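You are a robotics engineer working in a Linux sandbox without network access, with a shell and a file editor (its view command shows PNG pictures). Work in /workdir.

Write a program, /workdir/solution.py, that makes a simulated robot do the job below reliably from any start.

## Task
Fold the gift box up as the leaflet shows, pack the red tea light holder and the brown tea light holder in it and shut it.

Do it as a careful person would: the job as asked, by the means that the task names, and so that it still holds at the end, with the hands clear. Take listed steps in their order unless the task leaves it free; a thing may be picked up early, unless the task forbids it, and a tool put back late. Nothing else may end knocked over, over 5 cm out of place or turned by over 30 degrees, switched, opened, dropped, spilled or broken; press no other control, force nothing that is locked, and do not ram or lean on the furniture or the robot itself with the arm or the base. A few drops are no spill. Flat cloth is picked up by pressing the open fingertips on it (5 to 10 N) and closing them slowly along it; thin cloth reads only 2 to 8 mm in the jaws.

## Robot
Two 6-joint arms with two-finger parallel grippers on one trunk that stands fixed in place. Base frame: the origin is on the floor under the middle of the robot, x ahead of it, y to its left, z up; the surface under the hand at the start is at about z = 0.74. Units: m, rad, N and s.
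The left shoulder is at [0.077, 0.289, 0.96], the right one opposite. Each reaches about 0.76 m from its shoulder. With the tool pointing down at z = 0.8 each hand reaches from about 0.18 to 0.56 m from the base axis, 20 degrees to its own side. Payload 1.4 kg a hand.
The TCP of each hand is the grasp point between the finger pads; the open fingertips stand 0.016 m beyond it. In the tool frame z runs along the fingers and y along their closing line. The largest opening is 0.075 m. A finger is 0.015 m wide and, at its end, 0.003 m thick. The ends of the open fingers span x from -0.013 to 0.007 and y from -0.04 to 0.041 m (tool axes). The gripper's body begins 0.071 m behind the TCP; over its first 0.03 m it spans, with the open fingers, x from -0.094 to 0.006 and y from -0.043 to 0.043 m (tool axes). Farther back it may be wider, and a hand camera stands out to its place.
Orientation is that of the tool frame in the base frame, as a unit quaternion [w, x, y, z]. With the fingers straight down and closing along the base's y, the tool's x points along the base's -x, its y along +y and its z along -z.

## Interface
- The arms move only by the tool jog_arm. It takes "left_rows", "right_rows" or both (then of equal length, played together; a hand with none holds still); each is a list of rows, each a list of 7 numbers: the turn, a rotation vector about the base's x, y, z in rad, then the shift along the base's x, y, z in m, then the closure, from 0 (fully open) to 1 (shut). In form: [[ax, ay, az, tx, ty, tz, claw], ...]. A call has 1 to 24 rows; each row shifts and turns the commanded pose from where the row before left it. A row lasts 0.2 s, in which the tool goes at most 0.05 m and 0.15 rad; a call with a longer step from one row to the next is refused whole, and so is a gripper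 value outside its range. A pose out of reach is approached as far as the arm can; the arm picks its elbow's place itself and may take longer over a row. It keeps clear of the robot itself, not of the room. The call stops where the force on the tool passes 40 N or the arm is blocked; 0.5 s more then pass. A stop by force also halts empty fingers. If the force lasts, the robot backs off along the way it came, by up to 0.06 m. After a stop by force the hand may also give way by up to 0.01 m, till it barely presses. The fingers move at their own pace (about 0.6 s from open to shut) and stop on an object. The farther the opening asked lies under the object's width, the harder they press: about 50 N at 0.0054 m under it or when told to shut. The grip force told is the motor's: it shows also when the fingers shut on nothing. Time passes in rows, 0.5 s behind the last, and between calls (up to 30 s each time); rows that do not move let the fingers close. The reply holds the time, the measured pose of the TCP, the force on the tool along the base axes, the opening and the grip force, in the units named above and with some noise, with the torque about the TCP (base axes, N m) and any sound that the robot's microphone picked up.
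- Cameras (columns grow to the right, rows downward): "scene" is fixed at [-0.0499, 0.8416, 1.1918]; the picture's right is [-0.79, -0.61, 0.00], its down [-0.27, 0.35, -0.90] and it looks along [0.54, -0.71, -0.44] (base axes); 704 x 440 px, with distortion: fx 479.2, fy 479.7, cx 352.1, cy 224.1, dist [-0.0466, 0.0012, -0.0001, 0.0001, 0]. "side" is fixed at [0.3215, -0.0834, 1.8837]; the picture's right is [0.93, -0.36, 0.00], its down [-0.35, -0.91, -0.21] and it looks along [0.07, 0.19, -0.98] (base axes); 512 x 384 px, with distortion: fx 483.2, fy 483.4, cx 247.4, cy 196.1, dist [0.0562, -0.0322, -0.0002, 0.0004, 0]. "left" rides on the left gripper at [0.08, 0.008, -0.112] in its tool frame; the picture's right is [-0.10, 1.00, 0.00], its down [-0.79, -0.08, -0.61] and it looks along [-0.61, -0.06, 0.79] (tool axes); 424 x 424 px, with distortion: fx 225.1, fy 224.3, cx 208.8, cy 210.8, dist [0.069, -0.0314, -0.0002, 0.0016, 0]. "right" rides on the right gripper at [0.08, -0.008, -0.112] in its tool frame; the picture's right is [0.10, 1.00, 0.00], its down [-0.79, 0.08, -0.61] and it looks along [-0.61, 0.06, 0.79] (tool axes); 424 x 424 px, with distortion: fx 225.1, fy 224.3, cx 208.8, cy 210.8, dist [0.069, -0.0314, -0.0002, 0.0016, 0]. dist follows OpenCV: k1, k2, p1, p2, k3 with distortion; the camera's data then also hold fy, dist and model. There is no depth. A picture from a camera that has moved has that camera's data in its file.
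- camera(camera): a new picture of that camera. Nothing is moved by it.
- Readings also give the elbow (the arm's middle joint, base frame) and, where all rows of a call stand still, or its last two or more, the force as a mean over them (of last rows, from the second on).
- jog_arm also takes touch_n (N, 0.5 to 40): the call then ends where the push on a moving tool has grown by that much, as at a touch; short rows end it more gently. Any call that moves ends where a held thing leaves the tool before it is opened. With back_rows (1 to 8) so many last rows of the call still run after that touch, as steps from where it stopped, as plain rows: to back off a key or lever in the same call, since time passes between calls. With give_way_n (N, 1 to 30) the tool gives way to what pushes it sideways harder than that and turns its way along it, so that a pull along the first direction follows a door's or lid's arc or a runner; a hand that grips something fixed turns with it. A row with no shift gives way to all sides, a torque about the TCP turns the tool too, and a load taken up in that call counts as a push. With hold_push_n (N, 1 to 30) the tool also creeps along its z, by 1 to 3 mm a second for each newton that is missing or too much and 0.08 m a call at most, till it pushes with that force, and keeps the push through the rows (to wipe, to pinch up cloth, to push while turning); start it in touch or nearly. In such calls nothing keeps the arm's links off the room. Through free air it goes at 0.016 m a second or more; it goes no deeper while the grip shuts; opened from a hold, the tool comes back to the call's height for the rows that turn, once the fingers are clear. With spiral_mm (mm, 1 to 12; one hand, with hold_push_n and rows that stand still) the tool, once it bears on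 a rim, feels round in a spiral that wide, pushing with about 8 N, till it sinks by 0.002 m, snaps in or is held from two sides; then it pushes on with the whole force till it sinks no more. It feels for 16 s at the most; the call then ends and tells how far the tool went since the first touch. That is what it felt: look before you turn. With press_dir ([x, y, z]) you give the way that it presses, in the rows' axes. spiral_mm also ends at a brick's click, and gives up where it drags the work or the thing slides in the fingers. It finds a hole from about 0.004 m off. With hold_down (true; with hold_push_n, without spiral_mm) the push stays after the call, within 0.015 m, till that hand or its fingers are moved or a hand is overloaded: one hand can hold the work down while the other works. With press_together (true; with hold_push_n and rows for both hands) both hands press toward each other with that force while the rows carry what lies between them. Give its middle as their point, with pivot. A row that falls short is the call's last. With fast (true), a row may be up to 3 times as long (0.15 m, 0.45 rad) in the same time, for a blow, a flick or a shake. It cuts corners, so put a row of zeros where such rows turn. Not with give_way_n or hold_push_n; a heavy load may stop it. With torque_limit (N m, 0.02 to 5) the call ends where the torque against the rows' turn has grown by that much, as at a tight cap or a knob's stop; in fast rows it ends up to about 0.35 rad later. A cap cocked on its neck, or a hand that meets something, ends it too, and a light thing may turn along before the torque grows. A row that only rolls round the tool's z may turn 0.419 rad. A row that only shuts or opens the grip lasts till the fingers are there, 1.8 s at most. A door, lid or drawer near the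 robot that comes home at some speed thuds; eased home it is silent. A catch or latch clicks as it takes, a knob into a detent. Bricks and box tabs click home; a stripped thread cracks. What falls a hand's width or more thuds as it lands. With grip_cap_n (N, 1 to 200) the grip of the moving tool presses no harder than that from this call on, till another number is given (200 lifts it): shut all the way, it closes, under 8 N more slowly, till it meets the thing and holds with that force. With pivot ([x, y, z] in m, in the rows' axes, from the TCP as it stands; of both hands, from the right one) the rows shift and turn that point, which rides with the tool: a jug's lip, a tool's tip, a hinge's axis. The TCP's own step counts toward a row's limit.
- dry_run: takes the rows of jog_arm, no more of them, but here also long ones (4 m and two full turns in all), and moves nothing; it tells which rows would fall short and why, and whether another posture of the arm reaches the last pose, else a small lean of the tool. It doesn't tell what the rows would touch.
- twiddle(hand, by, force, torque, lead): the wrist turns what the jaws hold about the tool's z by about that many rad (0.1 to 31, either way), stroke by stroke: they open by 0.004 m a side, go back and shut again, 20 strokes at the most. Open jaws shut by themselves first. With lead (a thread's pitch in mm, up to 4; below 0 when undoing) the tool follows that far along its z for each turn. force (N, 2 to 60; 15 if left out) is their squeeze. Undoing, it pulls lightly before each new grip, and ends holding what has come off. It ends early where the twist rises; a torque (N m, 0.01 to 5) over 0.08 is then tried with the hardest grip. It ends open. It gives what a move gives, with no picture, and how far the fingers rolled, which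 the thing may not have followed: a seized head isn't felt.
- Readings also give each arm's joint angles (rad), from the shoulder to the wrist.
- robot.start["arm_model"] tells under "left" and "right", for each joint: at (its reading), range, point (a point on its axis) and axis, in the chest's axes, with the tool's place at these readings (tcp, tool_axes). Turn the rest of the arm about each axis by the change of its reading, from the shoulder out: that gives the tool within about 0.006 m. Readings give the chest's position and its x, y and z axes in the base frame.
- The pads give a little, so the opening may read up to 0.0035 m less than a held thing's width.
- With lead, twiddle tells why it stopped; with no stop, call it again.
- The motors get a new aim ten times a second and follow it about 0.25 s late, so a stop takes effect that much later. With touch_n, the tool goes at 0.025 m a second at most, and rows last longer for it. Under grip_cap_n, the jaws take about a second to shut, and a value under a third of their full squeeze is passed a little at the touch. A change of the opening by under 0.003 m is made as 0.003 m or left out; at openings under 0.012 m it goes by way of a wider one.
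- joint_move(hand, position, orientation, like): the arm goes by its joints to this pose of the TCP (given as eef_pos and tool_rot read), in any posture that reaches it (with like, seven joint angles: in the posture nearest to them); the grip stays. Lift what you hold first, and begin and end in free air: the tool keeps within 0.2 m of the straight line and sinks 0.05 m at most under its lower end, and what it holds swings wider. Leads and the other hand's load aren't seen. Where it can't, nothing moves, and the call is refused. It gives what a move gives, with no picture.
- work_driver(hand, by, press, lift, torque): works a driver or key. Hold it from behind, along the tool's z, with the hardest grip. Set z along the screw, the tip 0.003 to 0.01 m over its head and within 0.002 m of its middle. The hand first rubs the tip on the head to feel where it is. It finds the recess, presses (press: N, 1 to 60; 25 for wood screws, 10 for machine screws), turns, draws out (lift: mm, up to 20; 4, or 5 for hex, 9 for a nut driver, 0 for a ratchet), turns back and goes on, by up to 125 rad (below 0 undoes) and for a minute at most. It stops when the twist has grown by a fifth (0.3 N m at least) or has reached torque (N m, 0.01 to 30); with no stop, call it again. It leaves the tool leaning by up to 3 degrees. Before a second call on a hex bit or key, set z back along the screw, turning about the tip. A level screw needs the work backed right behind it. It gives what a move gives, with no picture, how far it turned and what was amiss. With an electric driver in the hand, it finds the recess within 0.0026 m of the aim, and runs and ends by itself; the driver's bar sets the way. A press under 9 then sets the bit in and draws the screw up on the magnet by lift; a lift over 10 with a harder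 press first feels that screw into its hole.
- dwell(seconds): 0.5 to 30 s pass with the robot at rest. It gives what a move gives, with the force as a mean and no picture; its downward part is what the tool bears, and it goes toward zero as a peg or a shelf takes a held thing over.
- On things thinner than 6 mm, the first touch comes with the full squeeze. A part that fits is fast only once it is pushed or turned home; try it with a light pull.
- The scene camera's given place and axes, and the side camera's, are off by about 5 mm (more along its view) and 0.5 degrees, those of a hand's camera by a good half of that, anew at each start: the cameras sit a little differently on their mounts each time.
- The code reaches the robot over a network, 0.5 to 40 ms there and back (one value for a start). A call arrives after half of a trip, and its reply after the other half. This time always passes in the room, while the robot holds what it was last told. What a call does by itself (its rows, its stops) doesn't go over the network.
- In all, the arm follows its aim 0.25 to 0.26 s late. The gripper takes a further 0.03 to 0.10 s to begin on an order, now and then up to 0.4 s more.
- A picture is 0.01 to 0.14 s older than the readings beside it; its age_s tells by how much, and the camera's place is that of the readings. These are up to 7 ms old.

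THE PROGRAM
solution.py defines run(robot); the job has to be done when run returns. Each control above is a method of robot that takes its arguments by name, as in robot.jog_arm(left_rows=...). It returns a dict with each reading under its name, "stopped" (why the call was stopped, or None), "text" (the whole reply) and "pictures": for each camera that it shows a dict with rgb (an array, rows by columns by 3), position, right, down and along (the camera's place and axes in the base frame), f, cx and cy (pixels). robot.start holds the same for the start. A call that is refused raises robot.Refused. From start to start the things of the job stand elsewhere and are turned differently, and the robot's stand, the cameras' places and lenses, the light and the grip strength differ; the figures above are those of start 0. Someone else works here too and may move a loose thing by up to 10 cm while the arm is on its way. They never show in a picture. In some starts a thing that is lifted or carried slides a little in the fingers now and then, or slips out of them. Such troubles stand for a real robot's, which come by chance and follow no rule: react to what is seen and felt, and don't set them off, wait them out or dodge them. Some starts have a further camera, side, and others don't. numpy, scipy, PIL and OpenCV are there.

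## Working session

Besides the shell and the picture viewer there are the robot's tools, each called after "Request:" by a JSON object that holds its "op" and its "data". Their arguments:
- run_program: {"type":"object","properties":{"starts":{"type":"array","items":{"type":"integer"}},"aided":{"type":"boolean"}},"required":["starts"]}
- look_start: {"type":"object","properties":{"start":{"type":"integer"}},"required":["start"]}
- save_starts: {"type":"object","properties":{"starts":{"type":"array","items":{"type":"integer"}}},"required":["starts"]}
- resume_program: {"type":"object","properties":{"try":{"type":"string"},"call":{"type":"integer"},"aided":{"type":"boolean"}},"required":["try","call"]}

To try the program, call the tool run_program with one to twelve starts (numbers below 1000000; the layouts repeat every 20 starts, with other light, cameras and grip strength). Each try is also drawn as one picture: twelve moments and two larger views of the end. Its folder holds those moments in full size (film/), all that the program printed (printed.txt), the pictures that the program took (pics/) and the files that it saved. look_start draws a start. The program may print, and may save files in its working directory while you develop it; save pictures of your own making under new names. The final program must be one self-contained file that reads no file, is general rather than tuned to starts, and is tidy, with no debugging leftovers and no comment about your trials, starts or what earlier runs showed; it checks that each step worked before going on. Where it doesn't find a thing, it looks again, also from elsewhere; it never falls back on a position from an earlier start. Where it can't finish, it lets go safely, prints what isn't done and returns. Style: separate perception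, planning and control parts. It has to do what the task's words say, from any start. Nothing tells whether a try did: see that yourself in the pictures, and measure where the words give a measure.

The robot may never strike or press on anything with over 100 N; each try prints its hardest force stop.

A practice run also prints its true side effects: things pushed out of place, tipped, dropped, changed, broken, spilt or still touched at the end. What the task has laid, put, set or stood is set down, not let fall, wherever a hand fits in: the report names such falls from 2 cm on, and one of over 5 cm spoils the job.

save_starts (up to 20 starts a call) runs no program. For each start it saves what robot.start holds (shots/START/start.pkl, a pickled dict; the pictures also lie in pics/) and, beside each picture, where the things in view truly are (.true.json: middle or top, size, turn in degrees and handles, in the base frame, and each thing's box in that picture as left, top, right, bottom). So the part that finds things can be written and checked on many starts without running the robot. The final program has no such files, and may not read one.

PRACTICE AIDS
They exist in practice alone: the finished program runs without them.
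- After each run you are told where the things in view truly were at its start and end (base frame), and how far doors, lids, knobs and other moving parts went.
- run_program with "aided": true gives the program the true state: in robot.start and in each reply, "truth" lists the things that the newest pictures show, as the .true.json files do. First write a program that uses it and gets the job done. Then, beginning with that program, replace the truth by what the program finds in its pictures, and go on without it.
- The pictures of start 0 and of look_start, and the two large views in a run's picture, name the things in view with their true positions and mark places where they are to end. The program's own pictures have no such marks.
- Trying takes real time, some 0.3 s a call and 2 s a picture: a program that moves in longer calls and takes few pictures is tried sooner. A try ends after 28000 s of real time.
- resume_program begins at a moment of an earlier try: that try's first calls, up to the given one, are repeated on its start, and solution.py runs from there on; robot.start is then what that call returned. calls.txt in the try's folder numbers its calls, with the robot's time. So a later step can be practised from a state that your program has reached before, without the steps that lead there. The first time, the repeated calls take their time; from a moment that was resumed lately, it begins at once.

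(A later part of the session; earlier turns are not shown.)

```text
truly, at the start (base frame, m): gift box middle [0.389, 0.175, 0.741], turned 4.0 degrees; tea light holder middle [0.292, -0.126, 0.749], turned 93.0 degrees; gift box inside top [0.389, 0.177, 0.743], turned 4.0 degrees; tea light holder middle [0.441, -0.124, 0.749], turned 115.0 degrees; gift box left back ear middle [0.272, 0.273, 0.741], turned to 0.0 degrees (shut 90.0, open 0.0); gift box left side middle [0.279, 0.168, 0.741], turned to 0.0 degrees (shut 90.0, open 0.0); gift box back wall middle [0.382, 0.281, 0.741], turned to -0.0 degrees (shut 90.0, open 0.0); mill collar middle [0.355, -0.338, 0.748], turned -90.0 degrees; gift box left lid wing middle [0.274, 0.377, 0.741], turned to 0.0 degrees (shut 90.0, open 0.0); gift box lid middle [0.375, 0.381, 0.741], turned to 0.0 degrees (shut 90.0, open 0.0); gift box left front ear middle [0.286, 0.06, 0.741], turned to -0.0 degrees (shut 90.0, open 0.0); gift box front wall middle [0.397, 0.07, 0.741], turned to -0.0 degrees (shut 90.0, open 0.0); gift box right back ear middle [0.492, 0.288, 0.741], turned to 0.0 degrees (shut 90.0, open 0.0); gift box right side middle [0.5, 0.183, 0.741], turned to 0.0 degrees (shut 90.0, open 0.0); mill knob middle [0.455, -0.338, 0.75], turned -90.0 degrees; maple band middle [0.325, -0.243, 0.746], turned -90.0 degrees
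truly, at the end (base frame, m): gift box middle [0.427, 0.062, 0.741], turned -1.0 degrees; tea light holder middle [0.382, 0.069, 0.752], turned 19.0 degrees; gift box inside top [0.427, 0.064, 0.743], turned -1.0 degrees; tea light holder middle [0.462, 0.065, 0.752], turned 176.0 degrees; gift box lid middle [0.427, 0.069, 0.789], turned to 92.9 degrees (shut 90.0, open 0.0); gift box back wall middle [0.428, 0.145, 0.766], turned to 87.4 degrees (shut 90.0, open 0.0); gift box right lid wing middle [0.508, 0.066, 0.771], turned to 94.3 degrees (shut 90.0, open 0.0); gift box left back ear middle [0.368, 0.141, 0.766], turned to 89.4 degrees (shut 90.0, open 0.0); gift box right side middle [0.514, 0.061, 0.766], turned to 89.4 degrees (shut 90.0, open 0.0); gift box left lid wing middle [0.346, 0.067, 0.771], turned to 93.4 degrees (shut 90.0, open 0.0); gift box wall top middle [0.426, -0.016, 0.789], turned to 93.5 degrees (shut 90.0, open 0.0); gift box left side middle [0.34, 0.063, 0.766], turned to 89.6 degrees (shut 90.0, open 0.0); gift box lid flap middle [0.426, -0.008, 0.769], turned to 86.7 degrees (shut 90.0, open 0.0); gift box inner wall middle [0.426, -0.012, 0.765], turned to 85.6 degrees (shut 90.0, open 0.0); gift box front wall middle [0.426, -0.02, 0.766], turned to 89.3 degrees (shut 90.0, open 0.0); gift box left front ear middle [0.369, -0.016, 0.766], turned to 89.6 degrees (shut 90.0, open 0.0)
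truly, parts that move: gift box left back ear turns from 90 (shut) to 0 (open) degrees: 0 at the start, -23.3 to 138.8 on the way, 89.4 at the end; gift box left side turns from 90 (shut) to 0 (open) degrees: 0 at the start, 0 to 144.4 on the way, 89.6 at the end; gift box back wall turns from 90 (shut) to 0 (open) degrees: -0 at the start, -1.4 to 90.6 on the way, 87.4 at the end; gift box left lid wing turns from 90 (shut) to 0 (open) degrees: 0 at the start, 0 to 156.3 on the way, 93.4 at the end; gift box lid turns from 90 (shut) to 0 (open) degrees: 0 at the start, -0.5 to 92.9 on the way, 92.9 at the end; gift box left front ear turns from 90 (shut) to 0 (open) degrees: -0 at the start, -23.4 to 138.3 on the way, 89.6 at the end; gift box front wall turns from 90 (shut) to 0 (open) degrees: -0 at the start, -0.2 to 91.7 on the way, 89.3 at the end; gift box right back ear turns from 90 (shut) to 0 (open) degrees: 0 at the start, -40.4 to 138.9 on the way, 89.4 at the end

start 92: the program ran to its end; ended at 1955 s after 743 calls; force stops 0; side effects: none; picture: runs/097_start92/film.png
truly, at the start (base frame, m): gift box middle [0.321, -0.036, 0.741], turned -5.0 degrees; tea light holder middle [0.281, -0.3, 0.749], turned -21.0 degrees; gift box inside top [0.321, -0.035, 0.743], turned -5.0 degrees; tea light holder middle [0.558, -0.246, 0.749], turned -75.0 degrees; gift box left side middle [0.211, -0.028, 0.741], turned to 0.0 degrees (shut 90.0, open 0.0); gift box inner wall middle [0.308, -0.196, 0.741], turned to 0.0 degrees (shut 90.0, open 0.0); gift box back wall middle [0.329, 0.069, 0.741], turned to -0.0 degrees (shut 90.0, open 0.0); gift box wall top middle [0.31, -0.169, 0.741], turned to -0.0 degrees (shut 90.0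, open 0.0); gift box left back ear middle [0.219, 0.077, 0.741], turned to 0.0 degrees (shut 90.0, open 0.0); maple band middle [0.275, -0.393, 0.746], turned -90.0 degrees; gift box front wall middle [0.313, -0.142, 0.741], turned to -0.0 degrees (shut 90.0, open 0.0); mill head middle [0.385, -0.393, 0.759], turned -90.0 degrees; gift box left front ear middle [0.202, -0.135, 0.741], turned to -0.0 degrees (shut 90.0, open 0.0); gift box right side middle [0.431, -0.045, 0.741], turned to 0.0 degrees (shut 90.0, open 0.0); gift box right front ear middle [0.423, -0.152, 0.741], turned to -0.0 degrees (shut 90.0, open 0.0); gift box right back ear middle [0.439, 0.06, 0.741], turned to 0.0 degrees (shut 90.0, open 0.0)
truly, at the end (base frame, m): gift box middle [0.373, -0.001, 0.741], turned 0.0 degrees; tea light holder middle [0.333, -0.001, 0.752], turned -96.0 degrees; gift box inside top [0.373, 0.0, 0.743], turned 0.0 degrees; tea light holder middle [0.558, -0.246, 0.749], turned -75.0 degrees; pyramid post middle [0.34, 0.502, 0.8], turned -90.0 degrees; pyramid post middle [0.34, 0.562, 0.8], turned -90.0 degrees; pyramid post middle [0.34, 0.442, 0.8], turned -90.0 degrees; gift box right front ear middle [0.431, -0.08, 0.766], turned to 89.6 degrees (shut 90.0, open 0.0); gift box wall top middle [0.373, -0.08, 0.789], turned to 92.9 degrees (shut 90.0, open 0.0); gift box front wall middle [0.373, -0.083, 0.766], turned to 89.4 degrees (shut 90.0, open 0.0); gift box inner wall middle [0.373, -0.076, 0.766], turned to 86.2 degrees (shut 90.0, open 0.0); gift box right side middle [0.46, -0.002, 0.766], turned to 89.5 degrees (shut 90.0, open 0.0); gift box left front ear middle [0.316, -0.08, 0.766], turned to 89.6 degrees (shut 90.0, open 0.0); gift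 box leaflet middle [0.583, 0.034, 0.887], turned -90.0 degrees; mill head middle [0.385, -0.393, 0.759], turned -90.0 degrees; top cross middle [0.442, 0.492, 0.745], turned -90.0 degrees
truly, parts that move: gift box left side turns from 90 (shut) to 0 (open) degrees: 0 at the start, 0 to 146.7 on the way, 89.5 at the end; gift box inner wall turns from 90 (shut) to 0 (open) degrees: 0 at the start, 0 to 109.3 on the way, 86.2 at the end; gift box back wall turns from 90 (shut) to 0 (open) degrees: -0 at the start, -0.7 to 87.9 on the way, 42.6 at the end; gift box wall top turns from 90 (shut) to 0 (open) degrees: -0 at the start, -0 to 105.4 on the way, 92.9 at the end; gift box left back ear turns from 90 (shut) to 0 (open) degrees: 0 at the start, -28 to 139.6 on the way, 85.8 at the end; gift box front wall turns from 90 (shut) to 0 (open) degrees: -0 at the start, -0.2 to 90.9 on the way, 89.4 at the end; gift box left front ear turns from 90 (shut) to 0 (open) degrees: -0 at the start, -28 to 139.5 on the way, 89.6 at the end; gift box right side turns from 90 (shut) to 0 (open) degrees: 0 at the start, 0 to 146.9 on the way, 89.5 at the end

start 95: the program ran to its end; ended at 1900 s after 729 calls; force stops 0; side effects: none; picture: runs/097_start95/film.png
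truly, at the start (base frame, m): gift box middle [0.368, 0.016, 0.741], turned 3.0 degrees; tea light holder middle [0.296, -0.259, 0.749], turned -158.0 degrees; gift box inside top [0.368, 0.017, 0.743], turned 3.0 degrees; tea light holder middle [0.489, -0.215, 0.749], turned 74.0 degrees; gift box left side middle [0.257, 0.009, 0.741], turned to 0.0 degrees (shut 90.0, open 0.0); gift box left back ear middle [0.252, 0.114, 0.741], turned to 0.0 degrees (shut 90.0, open 0.0); gift box back wall middle [0.362, 0.121, 0.741], turned to -0.0 degrees (shut 90.0, open 0.0); gift box left front ear middle [0.264, -0.098, 0.741], turned to -0.0 degrees (shut 90.0, open 0.0); maple band middle [0.325, -0.393, 0.746], turned -90.0 degrees; gift box front wall middle [0.374, -0.09, 0.741], turned to -0.0 degrees (shut 90.0, open 0.0); mill head middle [0.435, -0.393, 0.759], turned -90.0 degrees; gift box left lid wing middle [0.256, 0.219, 0.741], turned to 0.0 degrees (shut 90.0, open 0.0); gift box wall top middle [0.376, -0.117, 0.741], turned to -0.0 degrees (shut 90.0, open 0.0); gift box lid middle [0.356, 0.222, 0.741], turned to 0.0 degrees (shut 90.0, open 0.0); gift box inner wall middle [0.377, -0.144, 0.741], turned to 0.0 degrees (shut 90.0, open 0.0); gift box right side middle [0.478, 0.022, 0.741], turned to 0.0 degrees (shut 90.0, open 0.0)
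truly, at the end (base frame, m): gift box middle [0.357, -0.02, 0.741], turned 0.0 degrees; tea light holder middle [0.315, -0.02, 0.752], turned -100.0 degrees; gift box inside top [0.357, -0.018, 0.743], turned 0.0 degrees; tea light holder middle [0.397, -0.02, 0.752], turned -48.0 degrees; gift box lid middle [0.357, -0.015, 0.786], turned to 92.4 degrees (shut 90.0, open 0.0); gift box left lid wing middle [0.276, -0.017, 0.768], turned to 93.1 degrees (shut 90.0, open 0.0); gift box left side middle [0.27, -0.02, 0.766], turned to 89.4 degrees (shut 90.0, open 0.0); gift box wall top middle [0.357, -0.098, 0.789], turned to 92.2 degrees (shut 90.0, open 0.0); gift box left front ear middle [0.299, -0.098, 0.766], turned to 89.6 degrees (shut 90.0, open 0.0); gift box inner wall middle [0.357, -0.095, 0.766], turned to 87.0 degrees (shut 90.0, open 0.0); gift box lid flap middle [0.357, -0.091, 0.763], turned to 87.7 degrees (shut 90.0, open 0.0); gift box left back ear middle [0.297, 0.058, 0.766], turned to 89.6 degrees (shut 90.0, open 0.0); gift box front wall middle [0.357, -0.102, 0.766], turned to 89.4 degrees (shut 90.0, open 0.0); gift box back wall middle [0.357, 0.062, 0.766], turned to 90.0 degrees (shut 90.0, open 0.0); gift box right front ear middle [0.414, -0.098, 0.766], turned to 89.6 degrees (shut 90.0, open 0.0); gift box right lid wing middle [0.438, -0.017, 0.768], turned to 93.8 degrees (shut 90.0, open 0.0)
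truly, parts that move: gift box left side turns from 90 (shut) to 0 (open) degrees: 0 at the start, 0 to 145.2 on the way, 89.4 at the end; gift box left back ear turns from 90 (shut) to 0 (open) degrees: 0 at the start, -25.4 to 139.4 on the way, 89.6 at the end; gift box back wall turns from 90 (shut) to 0 (open) degrees: -0 at the start, -0.4 to 90.5 on the way, 90 at the end; gift box left front ear turns from 90 (shut) to 0 (open) degrees: -0 at the start, -25.5 to 139.5 on the way, 89.6 at the end; gift box front wall turns from 90 (shut) to 0 (open) degrees: -0 at the start, -0.2 to 90.7 on the way, 89.4 at the end; gift box left lid wing turns from 90 (shut) to 0 (open) degrees: 0 at the start, 0 to 155.7 on the way, 93.1 at the end; gift box wall top turns from 90 (shut) to 0 (open) degrees: -0 at the start, -0 to 110 on the way, 92.2 at the end; gift box lid turns from 90 (shut) to 0 (open) degrees: 0 at the start, -0.3 to 92.4 on the way, 92.4 at the end

start 96: the program ran to its end; ended at 2257 s after 850 calls; force stops 0; side effects: none; picture: runs/097_start96/film.png
truly, at the start (base frame, m): gift box middle [0.411, -0.018, 0.741], turned 19.0 degrees; tea light holder middle [0.388, -0.309, 0.749], turned 144.0 degrees; gift box inside top [0.41, -0.017, 0.743], turned 19.0 degrees; tea light holder middle [0.286, -0.263, 0.749], turned 14.0 degrees; pyramid post middle [0.39, 0.442, 0.8], turned -90.0 degrees; turned tree middle [0.295, 0.477, 0.765], turned -90.0 degrees; pyramid post middle [0.39, 0.502, 0.8], turned -90.0 degrees; maple band middle [0.325, -0.393, 0.746], turned -90.0 degrees; gift box lid flap middle [0.314, 0.268, 0.741], turned to 0.0 degrees (shut 90.0, open 0.0); mill head middle [0.435, -0.393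, 0.759], turned -90.0 degrees; turned tree middle [0.295, 0.537, 0.765], turned -90.0 degrees; gift box left front ear middle [0.341, -0.155, 0.741], turned to -0.0 degrees (shut 90.0, open 0.0); pyramid post middle [0.39, 0.562, 0.8], turned -90.0 degrees; mill collar middle [0.355, -0.488, 0.748], turned -90.0 degrees; gift box lid middle [0.345, 0.177, 0.741], turned to 0.0 degrees (shut 90.0, open 0.0); gift box inner wall middle [0.462, -0.17, 0.741], turned to 0.0 degrees (shut 90.0, open 0.0)
truly, at the end (base frame, m): gift box middle [0.387, -0.011, 0.741], turned -1.0 degrees; tea light holder middle [0.351, -0.012, 0.752], turned 39.0 degrees; gift box inside top [0.387, -0.01, 0.743], turned -1.0 degrees; tea light holder middle [0.416, -0.007, 0.752], turned -107.0 degrees; gift box lid middle [0.387, -0.004, 0.787], turned to 94.0 degrees (shut 90.0, open 0.0); gift box wall top middle [0.385, -0.09, 0.789], turned to 94.4 degrees (shut 90.0, open 0.0); gift box lid flap middle [0.385, -0.082, 0.766], turned to 85.6 degrees (shut 90.0, open 0.0); gift box inner wall middle [0.385, -0.086, 0.765], turned to 84.7 degrees (shut 90.0, open 0.0); gift box front wall middle [0.385, -0.093, 0.766], turned to 89.4 degrees (shut 90.0, open 0.0); gift box right lid wing middle [0.467, -0.009, 0.769], turned to 96.1 degrees (shut 90.0, open 0.0); gift box right front ear middle [0.442, -0.091, 0.766], turned to 89.6 degrees (shut 90.0, open 0.0); gift box right side middle [0.473, -0.013, 0.766], turned to 89.9 degrees (shut 90.0, open 0.0); gift box left front ear middle [0.328, -0.089, 0.766], turned to 89.6 degrees (shut 90.0, open 0.0); gift box left lid wing middle [0.306, -0.005, 0.769], turned to 93.2 degrees (shut 90.0, open 0.0); gift box left side middle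 [0.3, -0.01, 0.766], turned to 89.7 degrees (shut 90.0, open 0.0); gift box back wall middle [0.388, 0.071, 0.766], turned to 87.5 degrees (shut 90.0, open 0.0)
truly, parts that move: gift box lid flap turns from 90 (shut) to 0 (open) degrees: 0 at the start, 0 to 113.7 on the way, 85.6 at the end; gift box left front ear turns from 90 (shut) to 0 (open) degrees: -0 at the start, -22.4 to 139.4 on the way, 89.6 at the end; gift box lid turns from 90 (shut) to 0 (open) degrees: 0 at the start, -0.8 to 94 on the way, 94 at the end; gift box inner wall turns from 90 (shut) to 0 (open) degrees: 0 at the start, 0 to 111 on the way, 84.7 at the end; gift box right lid wing turns from 90 (shut) to 0 (open) degrees: 0 at the start, 0 to 161.1 on the way, 96.1 at the end; gift box left side turns from 90 (shut) to 0 (open) degrees: 0 at the start, 0 to 144.1 on the way, 89.7 at the end; gift box left lid wing turns from 90 (shut) to 0 (open) degrees: 0 at the start, 0 to 156 on the way, 93.2 at the end; gift box left back ear turns from 90 (shut) to 0 (open) degrees: 0 at the start, -22.4 to 139.1 on the way, 89.4 at the end

start 97: the program ran to its end; ended at 2152 s after 784 calls; force stops 1, the hardest at 40 N; side effects: none; picture: runs/097_start97/film.png
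truly, at the start (base frame, m): gift box middle [0.377, -0.007, 0.741], turned 18.0 degrees; tea light holder middle [0.337, -0.318, 0.749], turned 89.0 degrees; gift box inside top [0.377, -0.005, 0.743], turned 18.0 degrees; tea light holder middle [0.532, -0.251, 0.749], turned -24.0 degrees; pyramid post middle [0.39, 0.442, 0.8], turned -90.0 degrees; pyramid post middle [0.39, 0.502, 0.8], turned -90.0 degrees; pyramid post middle [0.39, 0.562, 0.8], turned -90.0 degrees; turned tree middle [0.295, 0.477, 0.765], turned -90.0 degrees; turned tree middle [0.295, 0.537, 0.765], turned -90.0 degrees; top cross middle [0.492, 0.492, 0.745], turned -90.0 degrees; pyramid post middle [0.39, 0.622, 0.8], turned -90.0 degrees; turned tree middle [0.295, 0.597, 0.765], turned -90.0 degrees; maple band middle [0.325, -0.393, 0.746], turned -90.0 degrees; gift box lid flap middle [0.285, 0.281, 0.741], turned to 0.0 degrees (shut 90.0, open 0.0); gift box left front ear middle [0.305, -0.143, 0.741], turned to -0.0 degrees (shut 90.0, open 0.0); gift box right lid wing middle [0.409, 0.223, 0.741], turned to 0.0 degrees (shut 90.0, open 0.0)
truly, at the end (base frame, m): gift box middle [0.38, -0.003, 0.741], turned -1.0 degrees; tea light holder middle [0.338, -0.002, 0.752], turned 14.0 degrees; gift box inside top [0.38, -0.001, 0.743], turned -1.0 degrees; tea light holder middle [0.414, 0.001, 0.752], turned -144.0 degrees; gift box lid middle [0.38, 0.002, 0.788], turned to 90.8 degrees (shut 90.0, open 0.0); gift box wall top middle [0.379, -0.081, 0.79], turned to 86.2 degrees (shut 90.0, open 0.0); gift box lid flap middle [0.379, -0.074, 0.767], turned to 89.5 degrees (shut 90.0, open 0.0); gift box inner wall middle [0.379, -0.077, 0.766], turned to 92.9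 degrees (shut 90.0, open 0.0); gift box front wall middle [0.379, -0.084, 0.766], turned to 89.4 degrees (shut 90.0, open 0.0); gift box right lid wing middle [0.46, -0.002, 0.77], turned to 94.8 degrees (shut 90.0, open 0.0); gift box right front ear middle [0.436, -0.082, 0.766], turned to 89.6 degrees (shut 90.0, open 0.0); gift box right side middle [0.467, -0.004, 0.766], turned to 89.2 degrees (shut 90.0, open 0.0); gift box left front ear middle [0.321, -0.08, 0.766], turned to 89.6 degrees (shut 90.0, open 0.0); gift box left lid wing middle [0.299, 0.001, 0.77], turned to 93.8 degrees (shut 90.0, open 0.0); gift box left side middle [0.293, -0.001, 0.766], turned to 89.2 degrees (shut 90.0, open 0.0); gift box back wall middle [0.381, 0.079, 0.766], turned to 90.3 degrees (shut 90.0, open 0.0)
truly, parts that move: gift box lid flap turns from 90 (shut) to 0 (open) degrees: 0 at the start, 0 to 111.2 on the way, 89.5 at the end; gift box left front ear turns from 90 (shut) to 0 (open) degrees: -0 at the start, -17.4 to 139.3 on the way, 89.6 at the end; gift box right lid wing turns from 90 (shut) to 0 (open) degrees: 0 at the start, 0 to 163.1 on the way, 94.8 at the end; gift box left side turns from 90 (shut) to 0 (open) degrees: 0 at the start, 0 to 141.5 on the way, 89.2 at the end; gift box front wall turns from 90 (shut) to 0 (open) degrees: -0 at the start, -0.2 to 90.6 on the way, 89.4 at the end; gift box left lid wing turns from 90 (shut) to 0 (open) degrees: 0 at the start, 0 to 156.9 on the way, 93.8 at the end; gift box left back ear turns from 90 (shut) to 0 (open) degrees: 0 at the start, -17.4 to 139.6 on the way, 89.8 at the end; gift box lid turns from 90 (shut) to 0 (open) degrees: -0 at the start, -0.7 to 90.8 on the way, 90.8 at the end

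start 99: the program ran to its end; ended at 1149 s after 430 calls; force stops 0; side effects: none; picture: runs/097_start99/film.png
truly, at the start (base frame, m): gift box middle [0.346, 0.027, 0.741], turned 5.0 degrees; tea light holder middle [0.383, -0.224, 0.749], turned 58.0 degrees; gift box inside top [0.346, 0.028, 0.743], turned 5.0 degrees; tea light holder middle [0.497, -0.266, 0.749], turned 178.0 degrees; gift box left side middle [0.236, 0.018, 0.741], turned to 0.0 degrees (shut 90.0, open 0.0); gift box left back ear middle [0.228, 0.122, 0.741], turned to 0.0 degrees (shut 90.0, open 0.0); gift box back wall middle [0.338, 0.132, 0.741], turned to -0.0 degrees (shut 90.0, open 0.0); mill head middle [0.385, -0.343, 0.759], turned -90.0 degrees; gift box left front ear middle [0.245, -0.089, 0.741], turned to -0.0 degrees (shut 90.0, open 0.0); maple band middle [0.275, -0.343, 0.746], turned -90.0 degrees; gift box inner wall middle [0.359, -0.133, 0.741], turned to 0.0 degrees (shut 90.0, open 0.0); gift box front wall middle [0.355, -0.079, 0.741], turned to -0.0 degrees (shut 90.0, open 0.0); gift box wall top middle [0.357, -0.106, 0.741], turned to -0.0 degrees (shut 90.0, open 0.0); gift box left lid wing middle [0.229, 0.227, 0.741], turned to 0.0 degrees (shut 90.0, open 0.0); gift box right side middle [0.456, 0.036, 0.741], turned to 0.0 degrees (shut 90.0, open 0.0); gift box lid middle [0.329, 0.232, 0.741], turned to 0.0 degrees (shut 90.0, open 0.0)
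truly, at the end (base frame, m): gift box middle [0.328, 0.116, 0.742], turned 36.0 degrees; tea light holder middle [0.383, -0.224, 0.749], turned 58.0 degrees; gift box inside top [0.327, 0.118, 0.743], turned 36.0 degrees; tea light holder middle [0.497, -0.266, 0.749], turned 178.0 degrees; gift box left front ear middle [0.314, -0.027, 0.764], turned to 0.5 degrees (shut 90.0, open 0.0); gift box front wall middle [0.391, 0.031, 0.742], turned to 0.8 degrees (shut 90.0, open 0.0); gift box inner wall middle [0.421, -0.012, 0.752], turned to 3.7 degrees (shut 90.0, open 0.0); gift box wall top middle [0.407, 0.009, 0.743], turned to 15.9 degrees (shut 90.0, open 0.0); gift box left side middle [0.251, 0.06, 0.764], turned to 67.2 degrees (shut 90.0, open 0.0); turned tree middle [0.245, 0.527, 0.765], turned -90.0 degrees; gift box right front ear middle [0.467, 0.085, 0.765], turned to -10.9 degrees (shut 90.0, open 0.0); pyramid post middle [0.34, 0.552, 0.8], turned -90.0 degrees; pyramid post middle [0.34, 0.492, 0.8], turned -90.0 degrees; pyramid post middle [0.34, 0.612, 0.8], turned -90.0 degrees; gift box right side middle [0.4, 0.168, 0.766], turned to 85.3 degrees (shut 90.0, open 0.0); pyramid post middle [0.34, 0.672, 0.8], turned -90.0 degrees
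truly, parts that move: gift box left side turns from 90 (shut) to 0 (open) degrees: 0 at the start, 0 to 146.7 on the way, 67.2 at the end; gift box left back ear turns from 90 (shut) to 0 (open) degrees: 0 at the start, -28 to 0.6 on the way, -10.1 at the end; gift box back wall turns from 90 (shut) to 0 (open) degrees: -0 at the start, -4.3 to 11.8 on the way, -1.3 at the end; gift box left front ear turns from 90 (shut) to 0 (open) degrees: -0 at the start, -28.1 to 3 on the way, 0.5 at the end; gift box inner wall turns from 90 (shut) to 0 (open) degrees: 0 at the start, 0 to 15.6 on the way, 3.7 at the end; gift box front wall turns from 90 (shut) to 0 (open) degrees: -0 at the start, -0.1 to 2.4 on the way, 0.8 at the end; gift box wall top turns from 90 (shut) to 0 (open) degrees: -0 at the start, -0.1 to 40.2 on the way, 15.9 at the end; gift box left lid wing turns from 90 (shut) to 0 (open) degrees: 0 at the start, 0 to 0.3 on the way, 0.3 at the end
```

```bash
cd /workdir; cat > tools/l <<'E'
#!/bin/bash
# l RUN FROMTAG [N] : compact log from a mark on
sed -n "/MARK $2 /,\$p" /workdir/runs/$1/out.txt | sed -E 's/np.float64//g; s/ (L|R|LF|RF|F|T|I|LW|RW)(8[3-9]|9[0-9])\??\b//g; s/\?+ /? /g; s/\[ +/[/g; s/ +/ /g; s/\.[0-9]*([], )])/\1/g' | cut -c1-${W:-165} | head -${3:-40}
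E
chmod +x tools/l; tools/l 097_start86 T 34; echo; tools/l 097_start99 T 30
```

```text
293 === MARK T t 795 LF-12 LB-12 I7 T20 RB-15 RF-15 (350, 203, 1, 15, 0)
293 slide left Pinch(name='near side', flip=-1, pitch=0, along=0) [366 197] 45 0 | l [21 -48 130] F[0 0 0] f2 w75 g0 | LF-12 LB-12 I7 T20 RB-15 RF-15
295 look l q0.92/0 j[2 0 1] T=25(20) I=0(7) err [-3 -4 -1]
303 look l q0.92/0 j[1 2 -1] T=25(20) I=1(7) err [-1 -2 -1]
303 plan right 0 Twist(name='near front ear', flip=-1, pitch=-12, limit=140) [4 105 1] | l [-38 -51 131] F[0 0 0] f1 w75 g0 | LF-12 LB-12 I7 T20 RB-15 RF-15
305 look l q0.92/0 j[0 -1 1] err [-2 -1 -1]
311 look r q0.91/0 j[1 -2 -2] T=26(20) I=1(7) err [-3 -2 -1]
315 grip | r [-90 -106 28] F[-1 0 2] f10 w2 g52 | LF-12 LB-12 I7 T20 RB-15 RF-15?
316 HALT stopped in row 24 (right hand): the arm was blocked; the commanded pose is now the measured one | r [21 -93 72 ] F[0 0 0] f2 w23 g0 | LF-4 L74 LB-7 I7 T20 R
316 HITCH stopped in row 24 (right hand): the arm was blocked; the commanded pose is now the measured one | r [21 -93 72 ] F[0 0 0] f2 w23 g0 | LF-4 L74 LB-7 I7 T20 
317 HALT stopped in row 1 (right hand): the held thing left the tool; the commanded pose is now the measured one | l [-19 121 5] F[0 0 0] f1 w0 g29 | LF-4 L74 LB-7 I
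327 look l q0.45/0 j[0 0 0] T=26(20) I=1(7) L=84(74) LF=36~(-4) err [3 -50 -42]
329 look l q0.17/0 j[0 0 0] F=0~(-0) T=26~(20) I=1~(7) B=0~(-0) D=0~(-1?) P=0~(0?) L=84~(74) LF=36~(-4) LB=-10~(-7) LW=-0~(0?) R=85~(88) RF=-15~(-15) RB=-15~(-14) RW
331 look l q0.12/0 j[0 0 0] F=0~(-0) T=26~(20) I=1~(7?) B=0~(-0) D=0~(-1) P=0~(0?) L=84~(74) LF=36~(-4?) LB=-10~(-7) LW=-0~(0?) R=85~(88) RF=-15~(-15) RB=-15~(-14) R
333 look l q0.35/0 j[0 0 0] F=0~(-0) T=26~(20) I=1~(7) B=0~(-0) D=0~(-1?) P=0~(0?) L=84~(74) LF=36~(-4) LB=-10~(-7) LW=-0~(0?) R=85~(88) RF=-15~(-15) RB=-15~(-14) RW
335 look l q0.24/0 j[0 0 0] F=0~(-0) T=26~(20) I=1~(7?) B=0~(-0) D=0~(-1) P=0~(0?) L=84~(74) LF=36~(-4) LB=-10~(-7) LW=-0~(0) R=85~(88) RF=-15~(-15?) RB=-15~(-14) RW
UNFINISHED the box was lost from sight
335 === MARK fail t 877 LF-4 L74 LB-7 I7 T20 RB-14 RF-15 (361, 245, 1, 86, 0)
wall 489 MB 425 clock 877 n 336

230 === MARK T t 743 LB-12 LF-12 I3 T20 RB-11 RF-11 (372, 61, 1, 20, 0)
230 slide left Pinch(name='near side', flip=-1, pitch=0, along=0) [330 65] 30 0 | r [8 -86 137] F[0 0 0] f8 w75 g0 | LB-12? LF-12 I3 T20 RB-11? RF-11
233 look l q0.77/0 j[0 3 1] err [-7 -15 -3]
241 look l q0.89/0 j[-1 2 -1] err [-6 -15 -3]
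241 plan right 0 Twist(name='near front ear', flip=-1, pitch=0, limit=140) [54 180 1] | l [-18 -22 131] F[0 0 0] f1 w75 g0 | LB-12 LF-12 I3 T20 RB-11 RF-11
243 look l q0.96/0 j[2 -2 0] err [-7 -15 -3]
249 look r q0.93/0 j[4 -2 0] err [-8 -14 -3]
255 grip | r [-93 -104 30] F[0 0 1] f4 w2 g52 | LB-12 LF-13 I3 T20? RB-11 RF-11?
257 turned 140 | r [44 -57 75] F[-13 1 -2] f13 w30 g17 | L71 LB-10? B12 LF3 I5 T20 D-3 RB-140 RF-11 RW2
259 HALT stopped in row 1 (right hand): the held thing left the tool; the commanded pose is now the measured one | r [-68 -57 35] F[0 0 0] f1 w0 g0 | L45 LB-7 I4 T20
259 HITCH stopped in row 1 (right hand): the held thing left the tool; the commanded pose is now the measured one | r [-68 -57 35] F[0 0 0] f1 w0 g0 | L45 LB-7 I4 T2
268 look l q0.23/0 j[0 0 0] L=86(67) LF=35~(2) RB=-12(-83) err [11 -56 -41]
270 look r q0.84/0 j[-105 5 -2] F=3~(0) T=22~(20) I=-2~(4) B=0~(-0) D=0~(-1) P=1~(0?) L=79~(67) LF=33~(2) LB=-13~(-10) LW=1~(0?) R=82~(86) RF=-12~(-11) RB=-13~(-83) 
273 look l q0.62/0 j[1 1 -2] F=4~(0) T=21~(20) I=-3~(4) B=0~(-0?) D=0~(-1?) P=1~(0?) L=85~(67) LF=36~(2) LB=-11~(-10) LW=1~(0?) R=82~(86) RF=-11~(-11) RB=-13~(-83?) 
275 look l q0.77/0 j[0 -1 1] F=1~(0) T=21~(20) I=-3(4) B=-0~(-0) D=-0~(-1?) P=1~(0?) L=74(67) LF=30~(2) LB=-11~(-10) LW=-2~(0?) R=82~(86) RF=-11(-11) RB=-13~(-83) RW
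280 look r q0.79/0 j[-1 1 0] F=-2~(0) T=30(20) I=-4(4) B=-1~(-0?) D=-0~(-1?) P=4~(0?) LF=33~(2) LB=-9(-10?) LW=0~(0?) R=83(86?) RB=-8~(-83?) RW=4~(1?) err [-4 -14 -4
280 slide left Pinch(name='near side', flip=-1, pitch=0, along=0) [330 98] 30 0 | r [-114 -88 141 ] F[0 0 0] f6 w74 g0 | L67 LB-10? I4 T20? RB-83? RF-11?
283 look l q0.89/0 j[1 0 0] F=-1(0) T=30(20) I=-4(4) B=-3~(-0) D=-2~(-1?) P=1~(0?) LF=33~(2) LW=6~(0) RB=-8~(-83) RW=-1~(1?) err [-4 -15 -4]
291 look l q0.77/0 j[9 -1 1] T=30(20) I=-3(4) B=-1~(-0) D=-2~(-0?) P=1~(0?) L=64(84) LF=37~(1) LW=2~(0?) RB=-8~(-83) RW=4~(1?) err [-2 -14 -3]
291 plan right 0 Twist(name='near front ear', flip=-1, pitch=0, limit=140) [54 180 1] | l [-8 -27 132] F[0 0 0] f7 w74 g0 | LB-10 I4 T20 RB-83 RF-11
293 look l q0.70/0 j[4 -3 -1] B=0~(-0) D=-0~(0) P=1(0) L=64(84) LF=26~(1?) LW=1~(0) RB=-2~(-83) RW=1(1) err [-5 -15 -2]
298 look r q0.89/0 j[3 -2 2] T=30(20) I=-4(4) B=0~(-0) D=-1(0) LF=23~(1) LW=1~(0) RB=-2~(-83) err [-6 -14 -3]
304 grip | r [-51 -106 29] F[-3 0 3] f15 w0 g29 | L138 LB-11 B-4 LF-3 I4 T18? D3 RB-83 RF-11
304 HITCH the jaws missed the card | r [-51 -106 29] F[-3 0 3] f15 w0 g29 | L138 LB-11 B-4 LF-3 I4 T18? D3 RB-83 RF-11
312 look l q0.81/0 j[-6 -2 0] T=29(16) I=-4(4) B=0~(-0) LF=33~(0) LW=1~(0?) RB=-2~(-83) err [-6 -17 -3]
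316 look l q0.82/0 j[-1 0 -2] T=28(16) I=-4(4) B=1~(-0) LF=33~(0) LW=-1~(0?) RB=-2~(-83) err [-6 -17 -3]
318 look l q0.89/0 j[-2 1 1] T=28(16) I=-4(4) B=1(-0) LF=26~(0) LW=2~(0?) RB=-2(-83) err [-5 -16 -3]
320 look l q0.74/0 j[-3 1 -3] T=28(16) I=-4(4) LF=23~(0) LW=2~(0?) RB=1~(-83?) err [-4 -16 -3]
320 plan right 0 Twist(name='near front ear', flip=-1, pitch=0, limit=140) [54 180 1] | l [-115 -64 135] F[0 0 0] f7 w75 g0 | LB-12 I4 T16 RB-83? RF-11
322 look l q0.72/0 j[5 -5 2] LF=30~(0?) LW=1~(0) RB=-0~(-83) err [-5 -16 -3]
```

```bash
cd /workdir && tools/l 097_start92 H1 30
```

```text
662 === MARK H1 t 1843 B43 LB86 RB86 P60 D12 (373, -1, 0, 0, 0)
664 carry right 0 Grasp(foot=array([553, -242, 740 ]), yaw=(120), pitch=-46) Grasp(foot=array([403, 8 , 743 ]), yaw=(90), pitch=-46) | r [116 -222 175] F[0 0 0] f1 w
667 look r q0.75/0 j[0 0 -1] T=87(93) LF=79(90) RF=80(90) err [-7 4 0]
670 holder [0 0 0 ] | r [186 -246 88] F[0 0 0] f2 w75 g0 |? B43? LB86? RB86? P60? D12??
676 carry right 0 Grasp(foot=array([554, -242, 740 ]), yaw=(120), pitch=-46) Grasp(foot=array([403, 8, 743 ]), yaw=(90), pitch=-46) | r [117 -208 172] F[0 0 0] f2 w7
678 look r q0.78/0 j[0 0 -1] T=88(93) LF=79(90) RF=79(90) err [-7 4 0]
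683 holder [-2 -0 0 ] | r [187 -246 86] F[0 0 0] f3 w75 g0 |? B43? LB86? RB86? P60? D12??
688 carry right 0 Grasp(foot=array([554, -242, 740 ]), yaw=(120), pitch=-46) Grasp(foot=array([403, 8 , 743 ]), yaw=(90), pitch=-46) | r [117 -208 174] F[0 0 0] f5 w
690 look r q0.80/0 j[0 0 0] T=89(93) LF=79(90) RF=79(90) err [-7 4 0]
693 holder [-1 0 0 ] | r [187 -245 88] F[0 0 0] f1 w75 g0 |? B43? LB86? RB86? P60? D12??
698 carry right 0 Grasp(foot=array([553, -243, 740 ]), yaw=(120), pitch=-46) Grasp(foot=array([403, 8, 743 ]), yaw=(90), pitch=-46) | r [117 -206 173] F[0 0 0] f2 w7
700 look r q0.79/0 j[0 0 0] LF=79(90) RF=79(90) err [-7 4 0]
703 holder [-1 0 0 ] | r [186 -246 89] F[0 0 0] f2 w75 g0 |? B43? LB86? RB86? P60? D12??
709 carry right 0 Grasp(foot=array([554, -242, 740 ]), yaw=(120), pitch=-46) Grasp(foot=array([403, 8, 743 ]), yaw=(90), pitch=-46) | r [116 -209 175] F[0 0 0] f9 w7
711 look r q0.78/0 j[0 0 0] LF=79(90) RF=79(90) err [-7 4 0]
715 holder [-1 1 0 ] | r [187 -246 87] F[0 0 0] f2 w75 g0 |? B43? LB86? RB86? P60? D12??
720 carry right 0 Grasp(foot=array([554 , -242, 740 ]), yaw=(120), pitch=-46) Grasp(foot=array([403, 8, 743 ]), yaw=(90), pitch=-46) | r [117 -207 173] F[0 0 0] f4 w
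722 look r q0.78/0 j[1 0 0] LF=79(90) RF=79(90) err [-7 4 0]
725 holder [-1 -0 0 ] | r [186 -245 89 ] F[0 0 0] f3 w75 g0 |? B43? LB86? RB86? P60? D12??
731 carry right 0 Grasp(foot=array([553, -243, 740 ]), yaw=(120), pitch=-46) Grasp(foot=array([403, 8, 743 ]), yaw=(90), pitch=-46) | r [116 -210 174] F[0 0 0] f6 w7
733 look r q0.77/0 j[0 0 0] LF=79(90) RF=78(90) err [-7 4 0]
737 holder [-1 -1 0 ] | r [187 -248 89] F[0 0 0] f1 w75 g0 |? B43? LB86? RB86? P60? D12??
UNFINISHED 7 attempts have failed
742 === MARK fail t 1954 B43 LB86 RB86 P60 D12 (373, -1, 0, 0, 0)
wall 1312 MB 429 clock 1954 n 743
```

```bash
cd /workdir && sed -n '/^class Twist/,/^class RollOver/p' src/50_planning.py; for r in runs/09[67]_*; do sed -n '/MARK T /,/MARK E1 /p' $r/out.txt | grep -E "plan|grip|turned" | head -3 | sed -E "s/np.float64//g; s/name='near front ear', //; s/\[ +/[/g; s/ +/ /g; s/\.[0-9]*([], )])/\1/g" | awk -F'|' 'NR==1{printf "%s",$1} NR>1{printf "|%s",$2}' | sed -E 's/^[0-9]+ plan //' | cut -c1-170; echo " ${r: -2}"; done | paste - - | cut -c1-190
```

```text
class Twist:
    """The jaws take an ear by its top edge and turn it round its crease, up to `limit`, holding its side upright."""

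    name: str
    flip: int
    pitch: float
    limit: float

    DEPTH = 14.0
    HALF_HEIGHT = 21.5

    @staticmethod
    def site(tracker, name):
        return BLANK.crease_frame(posed(tracker, **{BLANK.panels[name].parent: 89}), name)

    def aim(self, site, angle, opening):
        up, along = Y * np.sign(site[2, 1]), self.flip * rotate(spin(-Y, angle), X)
        rotation = np.c_[along, np.cross(-up, along), -up] @ spin(Y, self.pitch)
        tip = along * self.flip * (34 + 6 * self.flip) + up * (self.HALF_HEIGHT - self.DEPTH)
        return Aim(frame(rotation, tip - rotate(rotation, Z * TIP_Z)), opening, point=Z * TIP_Z).moved(site)


def twist_options(planner, name, goal):
    site, start, options = Twist.site(planner.tracker, name), planner.tracker.angle(name), []
    limits = [goal] + [limit for limit in (105, 75) if start + 60 < limit < goal]
    for flip, pitch, limit in product((1, -1), (0, -12, 12, -24, 24), limits):
        twist = Twist(name, flip, pitch, limit)
        first = twist.aim(site, start, 34)
        aims = [first.raised(45), first] + [twist.aim(site, a, 0) for a in np.linspace(start, limit, 4)[1:]]
        options.append(Option(twist, aims, abs(pitch) / 100 + 0.2 * (limit < goal) + 0.1 * (limit < 100 < goal)))
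    return planner.rate_card_room(options, [name, BLANK.panels[name].parent])


@dataclass
class RollOver:
right 0 Twist(flip=1, pitch=0, limit=75) [50 109 1] | r [-104 -114 29] F[0 0 1] f11 w3 g0 | r [-46 -88 29] F[-2 -1 3] f9 w3 g19 	 62
right 0 Twist(flip=-1, pitch=0, limit=140) [54 180 1] | r [-88 -104 30] F[0 -1 2] f1 w3 g19 | r [-67 -57 32] F[0 0 0] f3 w3 g18 	 63
right 0 Twist(flip=-1, pitch=0, limit=140) [54 180 1] | r [-90 -104 29] F[0 0 1] f4 w2 g45 | r [-67 -54 30 ] F[0 0 1] f3 w2 g19 	 64
right 0 Twist(flip=-1, pitch=12, limit=140) [54 180 1] | r [-92 -105 31] F[-1 -2 4] f5 w3 g16 | r [-69 -57 34 ] F[0 0 -2] f4 w3 g17 	 65
right 0 Twist(flip=-1, pitch=0, limit=140) [54 180 1] | r [-93 -105 31] F[0 0 1] f2 w4 g1 | r [-64 -56 33] F[0 0 -3] f8 w2 g18 	 68
right 0 Twist(flip=1, pitch=0, limit=75) [50 49 1] | r [-95 -118 30 ] F[0 0 0] f2 w3 g50 | r [-46 -88 31] F[-1 0 1] f9 w3 g18 	 69
right 0 Twist(flip=-1, pitch=12, limit=140) [54 180 1] | r [-95 -105 29] F[-1 -1 2] f5 w2 g37 | r [-67 -56 32] F[0 0 0] f6 w3 g19 	 70
right 0 Twist(flip=-1, pitch=0, limit=140) [54 180 1] | r [-91 -106 31 ] F[0 0 0] f1 w8 g0 | r [-66 -54 33] F[-1 0 0] f4 w2 g19 	 72
right 0 Twist(flip=-1, pitch=0, limit=140) [4 180 1] | r [-92 -106 31] F[0 0 0] f5 w3 g14 | r [-67 -53 33] F[0 0 1] f4 w3 g14 	 75
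right 0 Twist(flip=-1, pitch=0, limit=140) [4 180 1] | r [-90 -104 31] F[0 0 0] f4 w3 g14 | r [-66 -56 35] F[0 0 -3] f4 w3 g13 	 76
right 0 Twist(flip=-1, pitch=12, limit=140) [54 180 1] | r [-93 -105 29] F[0 0 2] f5 w6 g0 | r [-65 -53 33] F[0 -1 -1] f8 w3 g18 	 77
right 0 Twist(flip=-1, pitch=0, limit=140) [54 180 1] | r [-94 -104 30] F[0 0 1] f2 w6 g0 | r [-67 -55 32] F[0 0 0] f7 w2 g31 	 78
right 0 Twist(flip=-1, pitch=12, limit=140) [47 180 2] | r [-94 -104 31] F[0 -1 2] f4 w3 g18 | r [-68 -56 33] F[0 0 0] f9 w3 g17 	 81
right 0 Twist(flip=1, pitch=0, limit=75) [50 109 1] | r [-96 -116 30] F[0 0 1] f9 w2 g56 | r [-46 -86 32] F[0 0 -1] f4 w2 g20 	 82
right 0 Twist(flip=-1, pitch=0, limit=140) [54 180 1] | r [-91 -105 31] F[0 0 0] f5 w3 g12 | r [-67 -56 32] F[1 0 -2] f2 w3 g12 	 84
right 0 Twist(flip=-1, pitch=-12, limit=140) [4 105 1] | r [-90 -106 28] F[-1 0 2] f10 w2 g52 	 86
right 0 Twist(flip=-1, pitch=0, limit=140) [4 180 1] | r [-93 -106 30] F[0 0 1] f4 w6 g0 | r [-65 -54 34] F[0 -1 0] f6 w2 g18 	 87
right 0 Twist(flip=-1, pitch=0, limit=140) [54 180 1] | r [-92 -106 31] F[0 0 0] f3 w3 g13 | r [-66 -55 33] F[-1 0 1] f3 w3 g12 	 90
right 0 Twist(flip=1, pitch=0, limit=75) [4 105 1] | r [-95 -119 29] F[0 0 1] f14 w5 g0 | r [-25 -119 35] F[-4 3 1] f14 w20 g18 	 91
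right 0 Twist(flip=-1, pitch=0, limit=140) [4 180 1] | r [-92 -104 31] F[0 0 2] f3 w2 g38 | r [-68 -54 33] F[0 0 0] f3 w3 g19 	 92
right 0 Twist(flip=-1, pitch=0, limit=140) [54 180 1] | r [-92 -107 29] F[0 0 1] f4 w3 g15 | r [-67 -56 31] F[0 0 1] f6 w3 g14 	 95
right 0 Twist(flip=-1, pitch=0, limit=140) [54 180 1] | r [-92 -104 30] F[0 -1 2] f3 w3 g10 | r [-66 -57 33 ] F[-1 0 0] f4 w2 g18 	 96
right 0 Twist(flip=-1, pitch=0, limit=140) [54 180 1] | r [-90 -106 31] F[0 0 0] f5 w2 g39 | r [-65 -56 33] F[0 0 -1] f4 w2 g18 	 97
right 0 Twist(flip=-1, pitch=0, limit=140) [54 180 1] | r [-93 -104 30] F[0 0 1] f4 w2 g52 | r [44 -57 75] F[-13 1 -2] f13 w30 g17 	 99
```

```bash
cd /workdir && for r in runs/09[567]_*; do echo -n "${r: -2}: "; grep -E "MARK T " $r/out.txt | python3 -c "
import sys,re
for l in sys.stdin:
    g=lambda k:(re.findall(r' '+k+r'(-?\d+)',l) or ['-'])[0]
    print('T',g('T'),'I',g('I'),end=' ')"; sed -n '/MARK T /,/MARK E2 /p' $r/out.txt | grep -E "turned|HALT" | sed -E 's/.* (w[0-9]+) .* (LF-?[0-9]+).*/\1/' | cut -c1-20| tr '\n' ' '; echo -n " strokes:"; sed -n '/MARK S2 /,/MARK T /p' $r/out.txt | grep -cE " top "; done | paste - -; tools/l 097_start91 S2 36; sed -n '/^BLANK/,$p' src/20_box.py | head -5; grep -n "wall top\|inner wall\|front ear" src/20_box.py
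```

```text
41: T 7 I 8 w3 w2  strokes:1	42: T 5 I 12 w3 w2  strokes:0
45: T 6 I 10 w2 w2  strokes:1	46: T 6 I 9 w2 w2 w2  strokes:1
47: T 11 I 3 w2 w3  strokes:1	49: T 9 I 7 w2 w3 w2  strokes:1
51: T 10 I 5 w2 w3 w3 w2  strokes:2	52: T 9 I 6 w2 w2  strokes:1
53: T 6 I 17 w2 w2  strokes:2	55: T 3 I 13 w3 w3  strokes:1
60: T 7 I 10 w3 w2  strokes:0	74: T 9 I 4 w2 w3 w2  strokes:1
62: T 9 I 4 w3 w2 w2  strokes:1	63: T 8 I 6 w3 w2  strokes:4
64: T 8 I 6 w2 w2  strokes:1	65: T 8 I 8 w3 w3  strokes:1
68: T 7 I 8 w2 w3  strokes:1	69: T 5 I 10 w3 w2 w3 w3  strokes:1
70: T 9 I 7 w3 w3  strokes:1	72: T 5 I 9 w2 w3  strokes:1
75: T 6 I 8 w3 w3  strokes:1	76: T 5 I 12 w3 w2  strokes:1
77: T 10 I 6 w3 w3  strokes:1	78: T 8 I 7 w2 w2  strokes:1
81: T 8 I 8 w3 w3  strokes:1	82: T 4 I 16 w2 w3 w2  strokes:0
84: T 10 I 6 w3 w2  strokes:1	86: T 20 I 7 w23 w0  strokes:2
87: T 9 I 7 w2 w2  strokes:1	90: T 3 I 14 w3 w3  strokes:1
91: T 16 I 6 w20 w36 w3 w0 w0  strokes:2	92: T 6 I 10 w3 w3  strokes:1
95: T 7 I 9 w3 w2  strokes:1	96: T 9 I 8 w2 w2  strokes:1
97: T 8 I 8 w2 w2  strokes:1	99: T 20 I 3 w30 259 HALT stopped in   strokes:2
204 === MARK S2 t 678 LB-10 LF-10 RB-21 RF-21 (405, 199, 0, 0, 0)
204 plan left 0 Stroke(length=52, flip=-1, pitch=-12, along=0, roll=38, press=20, grip=9) None | l [-151 49 177] F[0 0 0] f6 w75 g0 | LB-10 LF-10 RB-21 RF-21?
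206 look l q0.95/0 j[0 4 -3] err [-9 -4 0]
212 grip 9 64 | l [-0 -119 2] F[1 2 -20] f19 w65 g7 | LB-10 LF-10 RB-21 RF-21
213 top 40 52 | l [-2 -123 2] F[1 5 -18] f18 w55 g6 | LB-10 LF-10 RB-21 T25 I16 RF-21
219 look l q0.94/0 j[-1 -3 0] T=6~(7) err [-7 -5 0]
221 look l q0.95/0 j[1 -1 0] T=9(7) err [-8 -5 0]
228 grip 11 64 | l [0 -117 1] F[1 2 -20] f18 w64 g10 | LB-10 LF-10 RB-21 T7 I2 RF-21
229 top 50 53 | l [-2 -119 0] F[1 5 -18] f19 w54 g5 | LB-10 LF-10 RB-21 T35 I18 RF-21
235 look l q0.93/0 j[-1 -3 1] T=17~(16) I=-0(6) err [-6 -4 0]
237 look l q0.96/0 j[0 -1 0] T=21(16) I=1(6) err [-6 -3 0]
237 === MARK T t 766 LB-10 LF-10 RB-21 T16 I6 RF-21 (404, 204, 1, 0, 0)
237 plan right 0 Twist(name='near front ear', flip=1, pitch=0, limit=75) [4 105 1] | l [-51 -53 118] F[0 0 0] f6 w75 g0 | LB-10 LF-10 RB-21 T16 I6 RF-21
239 look l q0.93/0 j[4 -3 1] err [-8 -2 0]
246 look r q0.93/0 j[3 -2 2] I=1(6) err [-8 -2 0]
252 grip | r [-95 -119 29] F[0 0 1] f14 w5 g0 | LB-10 LF-10 RB-21 T16 I6 RF-21?
253 turned 75 | r [-25 -119 35] F[-4 3 1] f14 w20 g18 | LB-4 L61 B2 LF4 F2 RB-21 T16 I6 RF-21?
260 look r q0.89/0 j[-43 -6 -1] I=0(6) L=85(76) LF=30~(1) RF=-21(-16) err [-8 -2 -1]
262 look r q0.87/0 j[0 -2 1] I=0(6) L=83(76) LF=26~(1) err [-8 -1 -1]
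265 look l q0.76/0 j[8 1 -5] I=0(6) L=81(76) LF=10~(1) err [-13 0 0]
267 look l q0.72/0 j[-5 2 4] I=0(6) L=81(76) LF=11(1) err [-12 -1 0]
267 slide left Pinch(name='near side', flip=-1, pitch=0, along=0) [402 131] 15 0 | l [-16 -46 142] F[0 0 0] f11 w75 g0 | LB-8 L76 RB-21 T16 I6 RF-16
269 look l q0.78/0 j[4 1 -2] I=0(6) L=80(76) LF=11(1) err [-13 -1 0]
277 look l q0.91/0 j[-2 1 3] T=20(16) I=0(6) L=81(86) LF=11(1) err [-3 -3 1]
277 plan right 0 Twist(name='near front ear', flip=-1, pitch=0, limit=140) [-46 180 1] | l [-31 -31 134] F[0 0 0] f8 w74 g0 | LB-8 RB-21 T16 I6 RF-17
279 look l q0.89/0 j[3 -6 -1] L=81(86) LF=11(1) err [-6 0 1]
285 look r q0.89/0 j[6 -3 1] T=21(16) I=0(6) L=81(86) LF=11(1) err [-8 0 0]
289 grip | r [-86 -106 29] F[0 0 1] f6 w5 g24 | LB-8 RB-21? T16 I6 RF-17?
291 turned 140 | r [24 -58 55] F[-12 1 2] f18 w36 g18 | LB-6 L75 B6 LF3 RB-26 T19 I8 RF-17?
299 look r q0.47/0 j[0 0 0] I=0(7) L=81(70) LF=84~(46) err [40 -58 -40]
301 look l q0.91/0 j[13 -83 -4] I=0(7) LF=96~(46) err [-9 -4 0]
304 look l q0.90/0 j[-1 -2 2] T=23(18) I=0(7) LF=61~(46) err [-10 -2 0]
306 look l q0.91/0 j[2 3 -2] T=25(18) I=0(7) LF=58~(46) err [-9 -3 0]
310 look r q0.90/0 j[-2 2 -2] T=25(18) I=0(7) LF=59(46) err [-9 -2 0]
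310 plan right 0 Twist(name='near front ear', flip=-1, pitch=-24, limit=(140)) [4 105 1] | r [-98 -103 139] F[0 0 0] f9 w75 g0 | LB-7 L70 LF46 RB-21? T18 I7 RF-17
312 look l q0.95/0 j[-1 -4 1] T=25(18) I=0(7) LF=59(46) err [-9 -2 0]
BLANK = Blank()
28:            ("wall top", "front wall", -130, -1, [(84, -130), (83.7, -136.6)]),
29:            ("inner wall", "wall top", -136.6, -1,
39:                ("front ear", end + " side", (111, -78.3), (0, -1),
```

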